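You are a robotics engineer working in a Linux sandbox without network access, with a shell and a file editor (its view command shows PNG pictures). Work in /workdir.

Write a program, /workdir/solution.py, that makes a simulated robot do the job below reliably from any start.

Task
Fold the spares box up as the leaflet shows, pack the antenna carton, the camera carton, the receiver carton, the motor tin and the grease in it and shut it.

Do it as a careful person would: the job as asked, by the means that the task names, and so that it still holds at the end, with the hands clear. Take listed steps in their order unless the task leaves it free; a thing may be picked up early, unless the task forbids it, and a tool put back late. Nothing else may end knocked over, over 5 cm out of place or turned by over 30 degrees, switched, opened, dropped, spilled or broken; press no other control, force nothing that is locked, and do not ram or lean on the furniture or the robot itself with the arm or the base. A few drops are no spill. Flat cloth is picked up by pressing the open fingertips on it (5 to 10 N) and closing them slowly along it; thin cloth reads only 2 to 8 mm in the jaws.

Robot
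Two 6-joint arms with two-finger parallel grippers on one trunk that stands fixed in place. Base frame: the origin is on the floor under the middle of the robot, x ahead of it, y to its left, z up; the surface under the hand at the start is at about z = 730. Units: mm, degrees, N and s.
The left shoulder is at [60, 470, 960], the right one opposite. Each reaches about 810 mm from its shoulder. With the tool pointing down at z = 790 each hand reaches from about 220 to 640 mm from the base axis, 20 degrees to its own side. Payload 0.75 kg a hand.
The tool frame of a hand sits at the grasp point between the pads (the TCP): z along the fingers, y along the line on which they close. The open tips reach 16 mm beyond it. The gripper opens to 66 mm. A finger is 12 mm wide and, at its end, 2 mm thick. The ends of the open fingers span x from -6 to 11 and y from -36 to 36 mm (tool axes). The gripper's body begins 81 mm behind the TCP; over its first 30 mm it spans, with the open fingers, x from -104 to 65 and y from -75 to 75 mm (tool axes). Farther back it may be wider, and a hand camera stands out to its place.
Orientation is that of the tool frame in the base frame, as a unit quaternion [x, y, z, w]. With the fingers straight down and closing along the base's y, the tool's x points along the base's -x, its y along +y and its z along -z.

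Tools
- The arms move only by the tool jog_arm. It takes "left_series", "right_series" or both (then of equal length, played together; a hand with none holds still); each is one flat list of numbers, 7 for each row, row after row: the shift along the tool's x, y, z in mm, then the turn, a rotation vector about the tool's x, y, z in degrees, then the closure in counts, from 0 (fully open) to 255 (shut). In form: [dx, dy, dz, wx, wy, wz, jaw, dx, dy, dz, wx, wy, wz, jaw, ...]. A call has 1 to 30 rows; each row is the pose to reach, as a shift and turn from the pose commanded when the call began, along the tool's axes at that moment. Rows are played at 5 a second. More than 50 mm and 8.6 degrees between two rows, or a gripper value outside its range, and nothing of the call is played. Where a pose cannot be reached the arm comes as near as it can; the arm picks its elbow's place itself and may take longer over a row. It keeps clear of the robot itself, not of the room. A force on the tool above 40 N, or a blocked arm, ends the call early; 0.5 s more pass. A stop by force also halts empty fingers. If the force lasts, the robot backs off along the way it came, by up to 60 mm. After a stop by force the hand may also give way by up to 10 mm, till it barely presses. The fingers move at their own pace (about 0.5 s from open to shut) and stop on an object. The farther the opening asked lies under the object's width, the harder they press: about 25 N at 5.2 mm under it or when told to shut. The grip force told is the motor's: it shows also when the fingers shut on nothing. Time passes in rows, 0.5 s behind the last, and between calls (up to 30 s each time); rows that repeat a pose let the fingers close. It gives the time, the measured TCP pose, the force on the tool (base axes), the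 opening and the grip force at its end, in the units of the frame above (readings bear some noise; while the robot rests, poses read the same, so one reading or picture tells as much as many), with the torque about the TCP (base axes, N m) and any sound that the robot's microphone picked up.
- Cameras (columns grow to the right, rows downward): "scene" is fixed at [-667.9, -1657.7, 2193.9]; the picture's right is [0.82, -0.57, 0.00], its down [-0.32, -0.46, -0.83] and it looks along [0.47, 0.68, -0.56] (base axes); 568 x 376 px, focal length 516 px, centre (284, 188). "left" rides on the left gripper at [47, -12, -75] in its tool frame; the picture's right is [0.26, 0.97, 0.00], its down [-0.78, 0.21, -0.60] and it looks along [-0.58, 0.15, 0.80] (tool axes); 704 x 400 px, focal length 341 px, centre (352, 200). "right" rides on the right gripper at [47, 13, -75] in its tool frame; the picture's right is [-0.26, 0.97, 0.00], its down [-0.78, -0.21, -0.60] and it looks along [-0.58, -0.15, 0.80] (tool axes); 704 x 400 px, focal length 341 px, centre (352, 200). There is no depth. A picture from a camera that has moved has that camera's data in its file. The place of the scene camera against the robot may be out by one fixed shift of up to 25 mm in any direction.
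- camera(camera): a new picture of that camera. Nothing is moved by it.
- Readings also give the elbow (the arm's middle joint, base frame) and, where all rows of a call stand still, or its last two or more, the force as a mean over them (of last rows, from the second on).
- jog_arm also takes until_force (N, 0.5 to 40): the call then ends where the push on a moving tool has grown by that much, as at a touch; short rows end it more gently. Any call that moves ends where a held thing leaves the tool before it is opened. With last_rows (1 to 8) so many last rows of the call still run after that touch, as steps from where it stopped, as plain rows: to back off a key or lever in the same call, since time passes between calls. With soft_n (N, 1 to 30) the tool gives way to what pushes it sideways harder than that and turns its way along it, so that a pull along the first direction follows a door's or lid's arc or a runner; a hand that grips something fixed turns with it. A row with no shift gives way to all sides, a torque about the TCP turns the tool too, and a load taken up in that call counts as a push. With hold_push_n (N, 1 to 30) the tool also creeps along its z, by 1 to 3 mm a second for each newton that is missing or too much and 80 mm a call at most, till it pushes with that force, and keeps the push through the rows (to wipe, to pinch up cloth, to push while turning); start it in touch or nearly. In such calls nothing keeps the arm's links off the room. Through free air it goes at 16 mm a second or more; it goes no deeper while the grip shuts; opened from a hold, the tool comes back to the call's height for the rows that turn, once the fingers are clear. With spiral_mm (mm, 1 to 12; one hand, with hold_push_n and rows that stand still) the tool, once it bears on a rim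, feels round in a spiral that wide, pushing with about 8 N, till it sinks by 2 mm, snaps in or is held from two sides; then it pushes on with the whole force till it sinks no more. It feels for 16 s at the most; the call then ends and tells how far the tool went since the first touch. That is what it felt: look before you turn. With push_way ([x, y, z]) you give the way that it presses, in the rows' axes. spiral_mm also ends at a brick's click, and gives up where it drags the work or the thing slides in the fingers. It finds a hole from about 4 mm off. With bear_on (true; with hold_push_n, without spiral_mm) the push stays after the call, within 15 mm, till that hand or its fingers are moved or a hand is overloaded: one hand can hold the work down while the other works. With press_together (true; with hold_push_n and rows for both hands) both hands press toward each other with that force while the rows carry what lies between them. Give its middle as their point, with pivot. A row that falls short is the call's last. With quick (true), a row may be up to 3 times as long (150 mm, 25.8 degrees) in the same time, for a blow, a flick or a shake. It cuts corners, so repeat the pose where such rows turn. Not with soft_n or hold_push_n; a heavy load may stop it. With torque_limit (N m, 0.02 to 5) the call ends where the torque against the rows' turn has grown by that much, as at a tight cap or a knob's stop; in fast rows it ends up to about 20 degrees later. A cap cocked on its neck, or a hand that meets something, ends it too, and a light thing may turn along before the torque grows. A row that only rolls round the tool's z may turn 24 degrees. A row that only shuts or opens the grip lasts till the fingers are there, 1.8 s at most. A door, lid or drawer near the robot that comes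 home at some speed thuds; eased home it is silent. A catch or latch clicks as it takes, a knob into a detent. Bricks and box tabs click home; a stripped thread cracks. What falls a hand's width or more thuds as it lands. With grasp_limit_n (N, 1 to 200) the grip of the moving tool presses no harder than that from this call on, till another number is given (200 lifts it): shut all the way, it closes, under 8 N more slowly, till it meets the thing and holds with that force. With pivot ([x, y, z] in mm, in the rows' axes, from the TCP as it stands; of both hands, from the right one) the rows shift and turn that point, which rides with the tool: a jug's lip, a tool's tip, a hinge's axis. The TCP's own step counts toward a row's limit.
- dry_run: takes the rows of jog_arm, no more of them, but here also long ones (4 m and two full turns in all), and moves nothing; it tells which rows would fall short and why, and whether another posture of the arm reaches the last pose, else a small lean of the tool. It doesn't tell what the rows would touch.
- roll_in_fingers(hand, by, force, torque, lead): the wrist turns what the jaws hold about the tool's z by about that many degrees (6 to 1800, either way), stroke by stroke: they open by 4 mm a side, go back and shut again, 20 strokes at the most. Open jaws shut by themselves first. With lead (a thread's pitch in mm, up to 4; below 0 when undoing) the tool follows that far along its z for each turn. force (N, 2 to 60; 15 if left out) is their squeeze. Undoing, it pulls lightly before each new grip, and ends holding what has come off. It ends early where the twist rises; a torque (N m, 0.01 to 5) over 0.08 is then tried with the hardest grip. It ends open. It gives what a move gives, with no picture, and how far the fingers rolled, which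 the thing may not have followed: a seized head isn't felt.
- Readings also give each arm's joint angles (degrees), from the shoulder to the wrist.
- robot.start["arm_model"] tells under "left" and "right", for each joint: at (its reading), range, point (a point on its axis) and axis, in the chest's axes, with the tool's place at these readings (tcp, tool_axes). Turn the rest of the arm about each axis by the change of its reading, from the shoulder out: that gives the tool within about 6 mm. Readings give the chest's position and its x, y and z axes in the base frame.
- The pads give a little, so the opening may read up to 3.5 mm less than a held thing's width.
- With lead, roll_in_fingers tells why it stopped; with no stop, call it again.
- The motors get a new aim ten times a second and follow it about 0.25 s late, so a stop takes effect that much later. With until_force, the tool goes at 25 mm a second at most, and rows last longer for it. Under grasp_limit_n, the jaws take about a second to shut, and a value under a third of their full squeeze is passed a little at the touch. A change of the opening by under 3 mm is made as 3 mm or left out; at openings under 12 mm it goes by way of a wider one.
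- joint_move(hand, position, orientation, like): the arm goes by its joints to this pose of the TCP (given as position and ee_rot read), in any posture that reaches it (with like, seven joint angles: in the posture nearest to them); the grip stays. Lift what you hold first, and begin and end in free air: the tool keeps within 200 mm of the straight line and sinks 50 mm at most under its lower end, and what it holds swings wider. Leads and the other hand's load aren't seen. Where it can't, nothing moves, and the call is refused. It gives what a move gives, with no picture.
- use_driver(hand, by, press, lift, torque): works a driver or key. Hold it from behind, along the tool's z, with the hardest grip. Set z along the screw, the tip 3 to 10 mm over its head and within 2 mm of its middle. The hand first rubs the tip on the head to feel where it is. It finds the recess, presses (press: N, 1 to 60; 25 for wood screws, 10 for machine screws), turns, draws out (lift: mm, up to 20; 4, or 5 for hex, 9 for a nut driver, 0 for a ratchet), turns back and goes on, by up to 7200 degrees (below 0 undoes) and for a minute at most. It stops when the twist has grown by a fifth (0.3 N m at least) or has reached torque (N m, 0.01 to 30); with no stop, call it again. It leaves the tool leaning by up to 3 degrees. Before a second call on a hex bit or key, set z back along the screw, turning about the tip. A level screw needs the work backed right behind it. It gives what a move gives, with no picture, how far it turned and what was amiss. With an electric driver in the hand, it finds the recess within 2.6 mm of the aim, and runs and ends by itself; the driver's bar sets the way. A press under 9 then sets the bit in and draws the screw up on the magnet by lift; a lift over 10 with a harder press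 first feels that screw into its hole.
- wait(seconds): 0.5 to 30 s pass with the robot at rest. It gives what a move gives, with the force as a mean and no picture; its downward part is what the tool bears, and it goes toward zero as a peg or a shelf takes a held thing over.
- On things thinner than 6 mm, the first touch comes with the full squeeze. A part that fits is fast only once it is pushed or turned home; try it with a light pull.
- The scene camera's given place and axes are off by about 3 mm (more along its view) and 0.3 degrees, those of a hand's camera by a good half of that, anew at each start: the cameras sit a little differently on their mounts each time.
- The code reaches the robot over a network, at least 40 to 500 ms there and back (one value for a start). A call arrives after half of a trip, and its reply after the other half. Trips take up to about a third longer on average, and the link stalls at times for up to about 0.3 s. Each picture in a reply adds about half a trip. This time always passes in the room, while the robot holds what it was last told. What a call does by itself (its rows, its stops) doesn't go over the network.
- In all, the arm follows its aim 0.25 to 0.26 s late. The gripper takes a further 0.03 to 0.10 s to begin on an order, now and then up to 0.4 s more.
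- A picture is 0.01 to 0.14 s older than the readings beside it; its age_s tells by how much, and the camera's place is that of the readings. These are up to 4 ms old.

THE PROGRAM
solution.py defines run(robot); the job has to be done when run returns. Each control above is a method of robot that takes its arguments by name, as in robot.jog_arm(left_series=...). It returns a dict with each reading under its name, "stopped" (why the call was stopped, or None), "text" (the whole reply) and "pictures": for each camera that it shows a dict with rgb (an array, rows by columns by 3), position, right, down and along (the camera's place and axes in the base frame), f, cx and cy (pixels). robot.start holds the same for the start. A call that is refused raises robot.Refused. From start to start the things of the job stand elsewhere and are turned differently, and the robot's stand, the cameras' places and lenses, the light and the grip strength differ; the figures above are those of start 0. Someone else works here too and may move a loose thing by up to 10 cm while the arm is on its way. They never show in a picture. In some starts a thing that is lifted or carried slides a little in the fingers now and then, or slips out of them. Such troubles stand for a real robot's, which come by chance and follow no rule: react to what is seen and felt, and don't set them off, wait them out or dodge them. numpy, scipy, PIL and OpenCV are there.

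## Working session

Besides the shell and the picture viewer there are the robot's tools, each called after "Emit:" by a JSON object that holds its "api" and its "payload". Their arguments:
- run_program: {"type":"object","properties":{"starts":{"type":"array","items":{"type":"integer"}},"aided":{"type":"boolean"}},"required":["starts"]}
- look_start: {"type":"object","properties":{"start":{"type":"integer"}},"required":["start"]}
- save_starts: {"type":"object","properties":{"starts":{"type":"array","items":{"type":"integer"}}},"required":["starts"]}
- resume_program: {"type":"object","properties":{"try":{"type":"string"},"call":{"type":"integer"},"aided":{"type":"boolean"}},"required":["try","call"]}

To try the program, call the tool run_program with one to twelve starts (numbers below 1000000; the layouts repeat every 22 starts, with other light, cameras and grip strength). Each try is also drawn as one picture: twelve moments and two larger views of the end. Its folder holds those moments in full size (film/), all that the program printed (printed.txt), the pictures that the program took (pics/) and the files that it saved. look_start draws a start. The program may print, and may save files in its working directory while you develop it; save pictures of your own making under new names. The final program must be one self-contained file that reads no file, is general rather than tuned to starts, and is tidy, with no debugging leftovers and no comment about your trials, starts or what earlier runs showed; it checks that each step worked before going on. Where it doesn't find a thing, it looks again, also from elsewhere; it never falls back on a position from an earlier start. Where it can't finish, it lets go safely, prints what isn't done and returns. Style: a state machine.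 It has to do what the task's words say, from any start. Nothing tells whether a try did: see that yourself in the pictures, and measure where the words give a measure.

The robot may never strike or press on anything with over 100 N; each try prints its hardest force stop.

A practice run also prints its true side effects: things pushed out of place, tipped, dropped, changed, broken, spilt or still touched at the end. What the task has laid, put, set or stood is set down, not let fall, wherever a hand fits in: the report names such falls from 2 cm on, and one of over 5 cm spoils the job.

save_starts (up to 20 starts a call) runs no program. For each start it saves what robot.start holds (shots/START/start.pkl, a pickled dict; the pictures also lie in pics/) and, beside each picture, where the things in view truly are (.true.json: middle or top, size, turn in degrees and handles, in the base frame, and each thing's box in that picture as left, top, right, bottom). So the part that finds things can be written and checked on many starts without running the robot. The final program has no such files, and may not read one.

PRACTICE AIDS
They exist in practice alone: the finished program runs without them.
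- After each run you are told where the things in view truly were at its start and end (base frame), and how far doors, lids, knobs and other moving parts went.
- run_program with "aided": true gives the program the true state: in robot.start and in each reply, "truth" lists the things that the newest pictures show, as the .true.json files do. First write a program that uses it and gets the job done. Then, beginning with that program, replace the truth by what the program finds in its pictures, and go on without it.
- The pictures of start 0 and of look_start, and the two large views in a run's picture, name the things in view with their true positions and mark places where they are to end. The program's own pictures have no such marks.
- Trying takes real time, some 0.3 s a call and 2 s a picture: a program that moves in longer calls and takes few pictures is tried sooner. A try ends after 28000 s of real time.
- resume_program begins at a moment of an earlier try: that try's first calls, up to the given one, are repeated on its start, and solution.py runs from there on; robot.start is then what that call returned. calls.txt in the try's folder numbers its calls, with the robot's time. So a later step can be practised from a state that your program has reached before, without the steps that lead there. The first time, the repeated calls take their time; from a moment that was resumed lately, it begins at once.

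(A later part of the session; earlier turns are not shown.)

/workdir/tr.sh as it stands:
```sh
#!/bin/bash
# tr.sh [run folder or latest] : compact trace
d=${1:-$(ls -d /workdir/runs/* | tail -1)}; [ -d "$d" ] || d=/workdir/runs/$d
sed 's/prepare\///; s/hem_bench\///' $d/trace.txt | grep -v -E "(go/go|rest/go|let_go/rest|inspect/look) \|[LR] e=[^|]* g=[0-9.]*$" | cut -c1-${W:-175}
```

```bash
cd /workdir; W=170 ./tr.sh 068_start19 | head -80
```

```text
resumed /workdir/runs/067_start19/ckpt.pkl 500
== PACK 0 at call 500
  #502 fit trust=0.992 0.1s err=[2.1 -2.4 0.2] LFE:83/90 RFE:84/90 LBE:98/92 WT:90/94 IW:89/85 FLAP:59/64 LW:96/100
  #502 antenna carton [280 -27 733] err=[-0.1 1.2] -1
  #502 camera carton [374 -57 733] err=[1.0 0.4] 0
#503 1183s move/approach/go |L e=[-1.7 3.9 -0.7] F=[2 -0 2] g=65.0
  #504 receiver carton [604 350 730] err=[3.2 2.8] 0
#505 1185s move/take/go |L e=[-0.4 1.3 -0.8] F=[-6 1 3] g=50.1
#506 1187s move/take/lower |L e=[-1.9 1.2 -3.3] F=[-9 2 2] g=50.1
#507 1188s move/take/lower |L e=[-0.8 0.8 -1.3] F=[-2 0 1] g=50.1
#508 1189s move/take/lower |L e=[-5.1 1.6 -3.5] F=[-10 2 3] g=50.1
#509 1191s pack/move/take |L e=[-4.6 1.4 -3.5] F=[-6 1 2] g=32.3 receiver=[595 352 739]@-111
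#510 1193s pack/move |L e=[-2.2 0.9 -0.1] F=[3 -1 -6] g=32.3 receiver=[598 351 807]@-111
#511 1198s pack/move |L e=[-2.4 0.5 -0.7] F=[-7 12 0] g=32.3 receiver=[317 -46 809]@-90/1
#512 1200s pack/move/lower |L e=[-0.5 -0.0 -0.2] F=[1 -1 3] g=32.3 receiver=[319 -47 796]@-90/1
#513 1201s pack/move/lower |L e=[-0.7 -0.2 -1.3] F=[1 -2 2] g=32.3 receiver=[319 -47 781]@-90/1
#514 1202s pack/move/lower |L e=[-1.3 1.1 -0.4] F=[1 -2 2] g=32.3 receiver=[318 -46 769]@-90/1
#515 1204s pack/move/lower |L e=[-2.1 2.3 -0.1] F=[-5 11 7] g=32.3 box=[332 -33 731]@91 antenna=[279 -29 743]@-89 camera=[372 -57 743]@1 receiver=[317 -45 742]@-91
tool [[-0.01, -1.0, -0.01, 319.56], [-1.0, 0.01, 0.01, -43.48], [-0.01, 0.01, -1.0, 751.92], [0.0, 0.0, 0.0, 1.0]] [ 63.  62.  47.   1.  72. 155.]
#517 1205s pack/move |L e=[-0.4 2.6 -1.5] F=[-5 9 1] g=39.3 box=[327 -34 731]@90 antenna=[273 -29 743]@-90 camera=[376 -59 743]@-3
#519 1207s pack/move |L e=[-1.0 3.5 -2.9] F=[6 -11 -4] g=39.3
#520 1208s pack/move |L e=[-0.5 2.7 -4.1] F=[6 -12 -5] g=39.3
#521 1209s pack/move |L e=[-0.3 3.0 -4.1] F=[6 -11 -5] g=39.3
#522 1210s pack/move |L e=[-0.7 1.9 -3.2] F=[2 -5 -6] g=39.3
#523 1211s pack/move |L e=[0.3 0.3 0.8] F=[6 -13 -3] g=39.3
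END PACK t=1211 PAC1
```

```bash
cd /workdir; wc -l src/*.py; cat dev/p_rel.py; cat build.sh; ls
```

```text
  457 src/1_geo.py
  406 src/2_vis.py
  503 src/3_box.py
  441 src/4_job.py
 1807 total
def move(self, spare, goal, exact):
    name, hand = spare.hand, self.rig.hands[spare.hand]
    path, across = self.approach(spare, goal, exact)
    self.take(spare, path[0], across)
    off_centre = at(*step_between(path[0], hand.pose)[:3] * (1, 0, 1))
    path, shut = [pose @ off_centre for pose in path], across - 12
    self.rig.play({name: [Way(path[1], shut)]}, step=12)
    self.rig.play({name: [Way(pose, shut) for pose in path[2:-1]]}, step=22, turn=8, free=True)
    self.rig.lower(name, Way(raised(path[-1], -0.5), shut), *((54, 40, 27) if exact else (20,)))
    log('tool', np.round(hand.pose, 2).tolist(), hand.joints.round())
    self.cameras.take(name)
    self.rig.play({name: [Way(path[-1], across + 5)] * 3}, step=10)
    self.cameras.take(name)
    for z in (4, 8, 12, 20, 30):
        self.rig.play({name: [Way(raised(path[-1], z), across + 5)]}, step=10)
    self.cameras.take(name)
    raise SystemExit
Stock.move = move
#!/bin/bash
# usage: build.sh final | build.sh dev ['python dict of harness options']
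cd /workdir
cat src/1_geo.py src/2_vis.py src/3_box.py src/4_job.py > dev/prog.py
cp dev/prog.py solution.py
if [ "$1" = dev ]; then
cat >> solution.py <<EOT


import sys; sys.path.insert(0,'/workdir/dev')
import harness
def run(robot):
    harness.run(robot, globals(), **${2:-{\}})
EOT
fi
python -m pyflakes dev/prog.py 2>/dev/null; python -c "import ast;ast.parse(open('solution.py').read())"; wc -l dev/prog.py
build.sh
dev
dryall.sh
pics
runs
shots
solution.py
src
src_058
src_059
src_065
src_067
start0
tr.sh
```

```bash
cd /workdir; cat src/4_job.py
```

```text
# ------------------------------------------------------------------------------------------- handling the spares

def in_work_area(points, box):
    """Which table points the card or the hands will sweep while the box is moved and folded."""
    flat = np.vstack(MODEL.solids(np.eye(4), {}))
    swept = np.vstack([apply(pose, flat)[:, :2] for pose in glide(box, SIDES_PLACE, 2)])
    hull = cv2.convexHull(swept.astype(np.float32))
    dragged = np.array([cv2.pointPolygonTest(hull, (float(x), float(y)), True) > -15 for x, y in points[:, :2]])
    x, y = points[:, :2].T
    return dragged | ((x < 470) & (y > -255) & (y < 300)) | ((np.hypot(x - 326, y + 15) < 300) & (y > -190))


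class Stock:
    """Where the spares are, and the ways to move them."""

    SURVEY = ((450, 150), (450, 380), (560, 260), (330, 260), (540, 40), (360, 40))
    MAP_CENTRE, MAP_HALF, MAP_CELL = np.array([450.0, 0.0]), 140, 4.0
    HOVER = at(25, 0, -80)

    def __init__(self, rig, cameras, box):
        self.rig, self.cameras, self.box = rig, cameras, box
        self.places, self.bare = {}, None
        self.in_hand, self.astray = None, None
        self.set_in, self.tries, self.misses = set(), Counter(), 0

    def spot(self, picture, spare):
        """A spare's pose in a picture, whether it stands on the table, on the card or on another spare."""
        floor = self.places[spare][2, 3] - TABLE if spare in self.places else 0
        if floor > 10:
            return find_spare(picture, spare, floor)
        pose = find_spare(picture, spare)
        if pose is not None and (np.abs(self.in_box(pose[:3, 3])[:2] - (75, 0)) < (145, SIDE_V)).all():
            return find_spare(picture, spare, CARD)
        return pose

    def survey(self):
        """Looks the table over for the spares and for bare places."""
        pictures, views = [], {}
        for name in sorted(SIGN, key=lambda name: abs(self.rig.hands[name].pose[1, 3])):
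            self.rig.rest(OTHER[name])
            for x, y in self.SURVEY[:2]:
                pictures.append(self.cameras.look(name, (x, y * SIGN[name]), 280))
        for picture, spare in product(pictures, SPARES):
            pose = self.spot(picture, spare)
            if pose is not None:
                views.setdefault(spare, []).append((np.linalg.norm((pose - picture.camera)[:3, 3]), pose))
        self.places = {spare: min(found, key=lambda view: view[0])[1] for spare, found in views.items()}
        self.bare = bare_table(pictures, self.MAP_CENTRE, self.MAP_HALF, self.MAP_CELL)
        for spare in SPARES:
            if spare not in self.places:
                self.locate(spare)

    def peer(self, spare, name, target, height):
        """Looks for a spare from as straight above a place as the hand can."""
        self.rig.rest(OTHER[name])
        picture = self.cameras.look(name, target, height, attitudes=((33, 0), (33, 12), (25, 0), (25, 15), *Cameras.ATTITUDES))
        return None if picture is None else self.spot(picture, spare)

    def locate(self, spare):
        """Finds a spare where it was last, in the box or anywhere on the table, and measures it from close by."""
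        aside = 35 * min(self.misses, 1) * ray(137 * self.misses)
        looks = [(spare.hand, self.box.pose[:2, 3] + aside, 220)]
        looks += [(name, aside + (x, y * SIGN[name]), 240) for name in (spare.hand, OTHER[spare.hand]) for x, y in self.SURVEY[::-1]]
        if spare in self.places:
            last = self.places[spare][:2, 3]
            self.places[spare] = on_table(*last)
            looks = [(spare.hand, last + aside, 150), (spare.hand, last + (40, 0), 260), *looks]
        for name, target, height in looks:
            pose = self.peer(spare, name, target, height)
            if pose is not None:
                closer = self.peer(spare, name, pose[:2, 3], 150) if np.linalg.norm(pose[:2, 3] - target) > 25 else None
                self.places[spare] = pose if closer is None else closer
                if spare is self.astray and self.cover(spare) > 0.3:
                    self.places[spare] = raised(self.places[spare], 15)
                return
        self.misses += 1
        raise Trouble(f"the {spare.name} is not to be seen")

    def in_box(self, points):
        return apply(inverse(self.box.pose), points)

    def outline(self, spare, scale=1.0):
        return apply(self.places[spare], spare.solid() * scale)

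    def others(self, spare):
        return [self.outline(other) for other in self.places if other is not spare]

    def cover(self, spare, scale=1.0):
        """The largest share of a spare's outline, at this scale, that another spare has in common with it."""
        outline = self.outline(spare, scale)
        return max((common_area(outline, other) for other in self.others(spare)), default=0) / (np.prod(spare.size[:2]) * scale ** 2)

    def is_in_the_way(self, spare):
        shoulder = self.rig.hands[spare.hand].arm.shoulder
        far = np.linalg.norm((self.places[spare][:3, 3] - shoulder)[:2]) > 560
        return far or in_work_area(self.outline(spare), self.box.pose).any()

    def slot(self, spare):
        """A spare's place in the box; it gives way by half to where its neighbours have come to stand."""
        shifts = [sum(self.in_box(self.places[each][:3, 3])[axis] - each.slot[axis] for each in neighbours if each in self.set_in)
                  for axis, neighbours in enumerate((spare.behind, spare.beside))]
        return self.box.pose @ at(*spare.slot + np.clip(np.divide(shifts, 2), -4, 4), CARD)

    def is_packed(self, spare):
        """Whether a spare was set near enough to its slot to leave room for the others and for the wings and flap."""
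        step = step_between(self.slot(spare), self.places[spare])
        u, v, _ = self.in_box(self.outline(spare)).T
        slack = 3 if self.tries[SPARES[-1]] else 1 + max(self.tries[spare] - 1, 0) / 2
        return (spare in self.set_in and (np.abs(step[:2]) < (5 * slack, 4.5 * slack)).all()
                and u.min() > -47 - slack / 2 and u.max() < 61 and np.abs(v).max() < 73
                and (spare.round or abs((step[5] + 90) % 180 - 90) < 5 * slack))

    def free_spots(self, spare):
        """Bare places outside the work area, the handiest first."""
        steps = np.arange(-self.MAP_HALF, self.MAP_HALF + 1) * self.MAP_CELL
        points = np.stack(np.meshgrid(*(self.MAP_CENTRE[:, None] + steps), indexing="ij"), -1)[::2, ::2].reshape(-1, 2)
        room = cv2.distanceTransform(self.bare, cv2.DIST_L2, 5)[::2, ::2].ravel() * self.MAP_CELL
        radius = np.hypot(*spare.size[:2]) / 2
        for other in SPARES:
            if other is not spare and other in self.places:
                gap = np.linalg.norm(points - self.places[other][:2, 3], axis=1) - np.hypot(*other.size[:2]) / 2
                room = np.minimum(room, gap)
        reach = np.linalg.norm(points - self.rig.hands[spare.hand].arm.shoulder[:2], axis=1)
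        usable = (room > radius + 8) & (reach < 550) & (points[:, 0] > 330) & (np.abs(points[:, 1]) < 470)
        points, cost = points[usable], (0.05 * reach + np.maximum(radius + 24 - room, 0) * 4)[usable]
        for angle in range(0, 360, 45):
            outside = ~in_work_area(points + (radius + 8) * ray(angle), self.box.pose) if len(points) else []
            points, cost = points[outside], cost[outside]
        return points[np.argsort(cost)]

    def obstacles(self, spare):
        """The other spares and the standing panels of card that are close to a spare."""
        walls = [solid for solid in MODEL.solids(self.box.pose, self.box.folds) if solid[:, 2].max() > TABLE + 20]
        return [solid for solid in self.others(spare) + walls if common_area(solid, self.outline(spare, 3))]

    def plan(self, spare, goal, exact):
        """Tool poses that take a spare to a goal, and its width between the jaws. An exact goal also fixes its yaw."""
        arm, start = self.rig.hands[spare.hand].arm, self.places[spare]
        length, width, height = spare.size
        turns = (0, 180) if exact or spare.round or length > 58 else (0, 180, 90, 270)
        pitches = (0, 10, -10, 18, -18, 28, -28, 38, -38)[:5 if exact else 9]
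        options = product(pitches, (0,) if exact else (0, 10, -10, 20, -20, 26, -26), turns,
                          range(0, 360, 15) if spare.round else (0, 180), (0,) if exact else (0, 30, -30, 60, -60, 90, -90))
        clear = 68 if self.box.folds[HEM[0]] > 45 else 42
        choices = []
        for pitch, roll, turn, spin, twist in options:
            source = start @ rz(spin)
            target = goal if exact else on_table(*goal[:2, 3], yaw_of(source) + twist)
            yaws = [(yaw_of(pose) + turn + 180) % 360 - 180 for pose in (source, target)]
            cost = abs(pitch) + 3 * abs(roll) + 20 * (turn % 180 > 0) + 0.1 * abs(yaws[0] - yaws[1]) + 0.05 * np.abs(yaws).sum()
            choices.append((cost, len(choices), source, target, pitch, roll, turn))
        for obstacles, (_, _, source, target, pitch, roll, turn) in product((self.obstacles(spare), []), sorted(choices)):
            across = length if turn % 180 else width
            depth = max(height - 11, 2 + (across / 2 + 8) * abs(np.sin(np.radians(roll))))
            grasp = at(0, 0, depth) @ rz(turn) @ rx(roll) @ ry(pitch) @ DOWN @ FINGERTIPS
            fingers = [apply(source @ grasp, block((-10, 17), side * (across / 2 + np.array([4, 16])), (16,))) for side in (1, -1)]
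            if any(common_area(*pair) for pair in product(fingers, obstacles)) or arm.room([source @ grasp], across + 16) < 4:
                continue
            path = [pose @ grasp for pose in (source, *(raised(pose, clear) for pose in glide(source, target)), target)]
            if arm.room(path, across + 16) > 4 and arm.room([path[0] @ self.HOVER]) > 2:
                return path, across
        raise Trouble(f"the {spare.name} cannot be reached")

    def approach(self, spare, goal, exact):
        """Brings the hand over a spare and looks at it there, till it is where it was thought to be."""
        self.rig.rest(OTHER[spare.hand])
        path, across = self.plan(spare, goal, exact)
        for _ in range(4):
            before = path[0]
            self.rig.go(spare.hand, Way(before @ self.HOVER, 66), clear=100, exact=False)
            pose = self.spot(self.cameras.take(spare.hand), spare)
            if pose is None:
                self.locate(spare)
            else:
                self.places[spare] = pose
            path, across = self.plan(spare, goal, exact)
            if apart(path[0], before)[0] < (5 if pose is None else 25):
                break
        return path, across

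    def check_grip(self, spare, across):
        if not across - 8 < self.rig.hands[spare.hand].gap < across + 6:
            raise Trouble(f"the {spare.name} is not well in the fingers")

    def take(self, spare, source, across):
        """Comes down beside a spare and grips it."""
        name, hand = spare.hand, self.rig.hands[spare.hand]
        opening = min(across + (8 if spare in self.set_in else 16), 66)
        self.rig.go(name, Way(raised(source, 52), opening), clear=60, exact=False)
        self.astray = spare
        self.set_in.discard(spare)
        self.rig.lower(name, Way(source, opening), 34, 19)
        if hand.pose[2, 3] > source[2, 3] + 3.5:
            self.rig.play({name: [Way(source, opening, (0, 0, -4))]})
        if hand.pose[2, 3] > source[2, 3] + 6:
            raise Trouble(f"the fingers did not get down beside the {spare.name}")
        self.in_hand = spare, across, source
        self.rig.play({name: [Way(source, across - 12)]}, dwell=3)
        self.check_grip(spare, across)

    def move(self, spare, goal, exact):
        name, hand = spare.hand, self.rig.hands[spare.hand]
        path, across = self.approach(spare, goal, exact)
        self.take(spare, path[0], across)
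        off_centre = at(*step_between(path[0], hand.pose)[:3] * (1, 0, 1))
        path, shut = [pose @ off_centre for pose in path], across - 12
        self.rig.play({name: [Way(path[1], shut)]}, step=12)
        self.check_grip(spare, across)
        self.rig.play({name: [Way(pose, shut) for pose in path[2:-1]]}, step=22, turn=8, free=True)
        self.check_grip(spare, across)
        self.rig.lower(name, Way(raised(path[-1], -0.5), shut), *((54, 40, 27) if exact else (20,)))
        self.check_grip(spare, across)
        if hand.pose[2, 3] > path[-1][2, 3] + (6 if exact else 14):
            raise Trouble(f"the {spare.name} came down on something")
        self.in_hand, self.places[spare] = None, goal
        self.rig.play({name: [Way(path[-1], across + 5)] * 3 + [Way(raised(path[-1], 70), across + 5)]}, step=10)

    def put_back(self):
        """Sets a spare that is still in the fingers down where it came from; one that has slipped out lies below them."""
        spare, across, source = self.in_hand
        hand = self.rig.hands[spare.hand]
        if hand.gap < across - 8:
            self.places[spare] = on_table(*hand.pose[:2, 3])
        elif apart(hand.pose, source)[0] > 8:
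            self.rig.go(spare.hand, Way(raised(source, 15), across - 12), clear=85)
            self.rig.press(spare.hand, [Way(raised(source, z), across - 12) for z in (10, 5, 0)], 12)
        self.in_hand = None
        self.rig.play({spare.hand: [Way(hand.pose, min(across + 9, 66))] * 3}, free=True)

    def park(self, spare):
        spots = self.free_spots(spare)
        if not len(spots):
            raise Trouble(f"there is no room for the {spare.name}")
        cell = np.round((spots[0] - self.MAP_CENTRE) / self.MAP_CELL).astype(int) + self.MAP_HALF
        self.bare[tuple(cell)] = 0
        self.move(spare, on_table(*spots[0]), exact=False)
        self.locate(spare)
        self.astray = None

    def pack(self, spare):
        self.box.watch = spare.hand, 10, 0
        self.box.expect()
        self.tries[spare] += 1
        self.move(spare, self.slot(spare), exact=True)
        self.astray = None
        self.set_in.add(spare)

    def retrieve(self, make_room=False):
        """Finds the spare whose move was cut short. It is parked to make room, or if it may lie or lean on another."""
        self.locate(self.astray)
        if make_room or self.cover(self.astray, 1.25) > 0:
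            self.park(self.astray)
        self.astray = None

    def review(self):
        """Measures the spares that are in or at the box, in the newest picture of it or else one by one."""
        for spare in SPARES:
            if apart(self.places[spare], self.box.pose)[0] < 170:
                pose = self.spot(self.box.picture, spare)
                if pose is None:
                    self.locate(spare)
                else:
                    self.places[spare] = pose


# ------------------------------------------------------------------------------------------------------- the job

class State(Enum):
    CALIBRATE = "find the flat box"
    CLEAR = "make room for folding"
    SIDES = "fold the sides up"
    EARS = "fold the ears in"
    HEM = "fold and lock the front wall"
    FLAP = "crease the lid's flap"
    WINGS = "crease the lid's wings"
    PACK = "pack the spares"
    SHUT = "shut the lid"
    DONE = "done"


class Job:
    """The state machine. A visit to a state checks what has been reached, then does one action or moves on."""

    VISITS, TROUBLES = 24, 7

    def __init__(self, robot):
        self.rig = Rig(robot)
        self.cameras = Cameras(self.rig)
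        self.box = Box(self.rig, self.cameras)
        self.folder = Folder(self.rig, self.box)
        self.stock = Stock(self.rig, self.cameras, self.box)
        self.state, self.visits, self.troubles, self.felt = State.CALIBRATE, Counter(), Counter(), set()

    def calibrate(self):
        for name, hand in self.rig.hands.items():
            hand.arm.errors = Arm.PERFECT
            self.rig.swing(name, at(330, 300 * SIGN[name], 1000) @ DOWN)
        self.box.calibrate()
        return State.CLEAR

    def clear(self):
        stock = self.stock
        if stock.bare is None or len(stock.places) < len(SPARES):
            stock.survey()
        if stock.astray:
            stock.retrieve()
        in_the_way = [spare for spare in SPARES if stock.is_in_the_way(spare)]
        if not in_the_way:
            self.box.expect()
            self.rig.rest("right")
            return State.SIDES
        stock.park(max(in_the_way, key=lambda spare: (spare.hand, spare.size[0])))
        return State.CLEAR

    def sides(self):
        self.box.inspect()
        for name in ("right", "left"):
            if self.box.folds[name + " side"] < 76:
                self.folder.side(name)
                return State.SIDES
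        return State.EARS

    def ears(self):
        self.box.inspect()
        for name in ("left", "right"):
            if self.box.folds[name + " back ear"] < 55:
                self.folder.ear(name, "back")
            elif name + " back ear" not in self.felt:
                if self.folder.flatten_back_ear(name):
                    self.felt.add(name + " back ear")
            elif self.box.folds[name + " front ear"] < 55:
                self.folder.ear(name, "front")
            else:
                continue
            return State.EARS
        return State.HEM

    def hem(self):
        self.box.inspect()
        front, top, inner = (self.box.folds[name] for name in HEM)
        if "tabs" in self.felt and front > 80:
            return State.FLAP
        if top + inner > 25:
            if self.folder.lock_hem():
                self.felt.add("tabs")
        elif front > 30:
            self.folder.crease_wall_top()
        else:
            self.folder.raise_front()
        return State.HEM

    def flap(self):
        self.box.inspect()
        if self.box.folds["flap"] > 48:
            return State.WINGS
        self.folder.flap()
        return State.FLAP

    def wings(self):
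        self.box.inspect()
        for side in SIGN:
            if self.box.folds[side + " wing"] < 84:
                self.folder.wing(side)
                return State.WINGS
        return State.PACK

    def pack(self):
        box, stock = self.box, self.stock
        if box.hold or not box.is_at(PACKING_PLACE, 2.5):
            box.let_go()
            box.watch = "left", 30, 0
            box.bring(PACKING_PLACE)
        box.inspect()
        if stock.astray:
            box.expect()
            stock.retrieve(make_room=not box.is_at(PACKING_PLACE, 2.5))
            return State.PACK
        stock.review()
        for spare in SPARES:
            if not stock.is_packed(spare):
                stock.pack(spare)
                return State.PACK
        return State.SHUT

    def shut(self):
        self.box.inspect()
        back, lid, flap = (self.box.folds[name] for name in LID)
        if back > 82 and back + lid > 176 and flap > 60:
            return State.DONE
        if back < 12:
            self.folder.raise_back()
        else:
            self.folder.shut()
        return State.SHUT

    def let_go(self):
        """Sets down what is carried, opens the fingers and draws both hands back."""
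        if self.stock.in_hand:
            self.stock.put_back()
        for name, hand in self.rig.hands.items():
            hand.settle()
            if hand.pose[2, 3] < TABLE + 130:
                gap = max(hand.gap, 20) if hand.gap > 1 else 0
                ways = [Way(hand.arm.within_reach(hand.pose @ at(0, 0, -back)), gap) for back in (0, 0, 0, 45)]
                self.rig.play({name: ways}, step=12, grasp_limit_n=200)
        self.box.let_go()

    def step(self):
        """One visit to the present state."""
        self.visits[self.state] += 1
        try:
            self.state = getattr(self, self.state.name.lower())()
        except Trouble as trouble:
            print(f"Trouble while trying to {self.state.value}: {trouble}")
            self.troubles[self.state] += 1
            self.recover()

    def recover(self):
        for _ in range(3):
            try:
                return self.let_go()
            except Trouble as trouble:
                print(f"Trouble while letting go: {trouble}")
        return None

    def run(self):
        while self.state is not State.DONE:
            if self.visits[self.state] >= self.VISITS or self.troubles[self.state] >= self.TROUBLES:
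                states = list(State)
                print("Not done: " + "; ".join(state.value for state in states[states.index(self.state):-1]))
                break
            self.step()
        else:
            print("The box is folded, packed and shut.")
        self.recover()


def run(robot):
    Job(robot).run()
```

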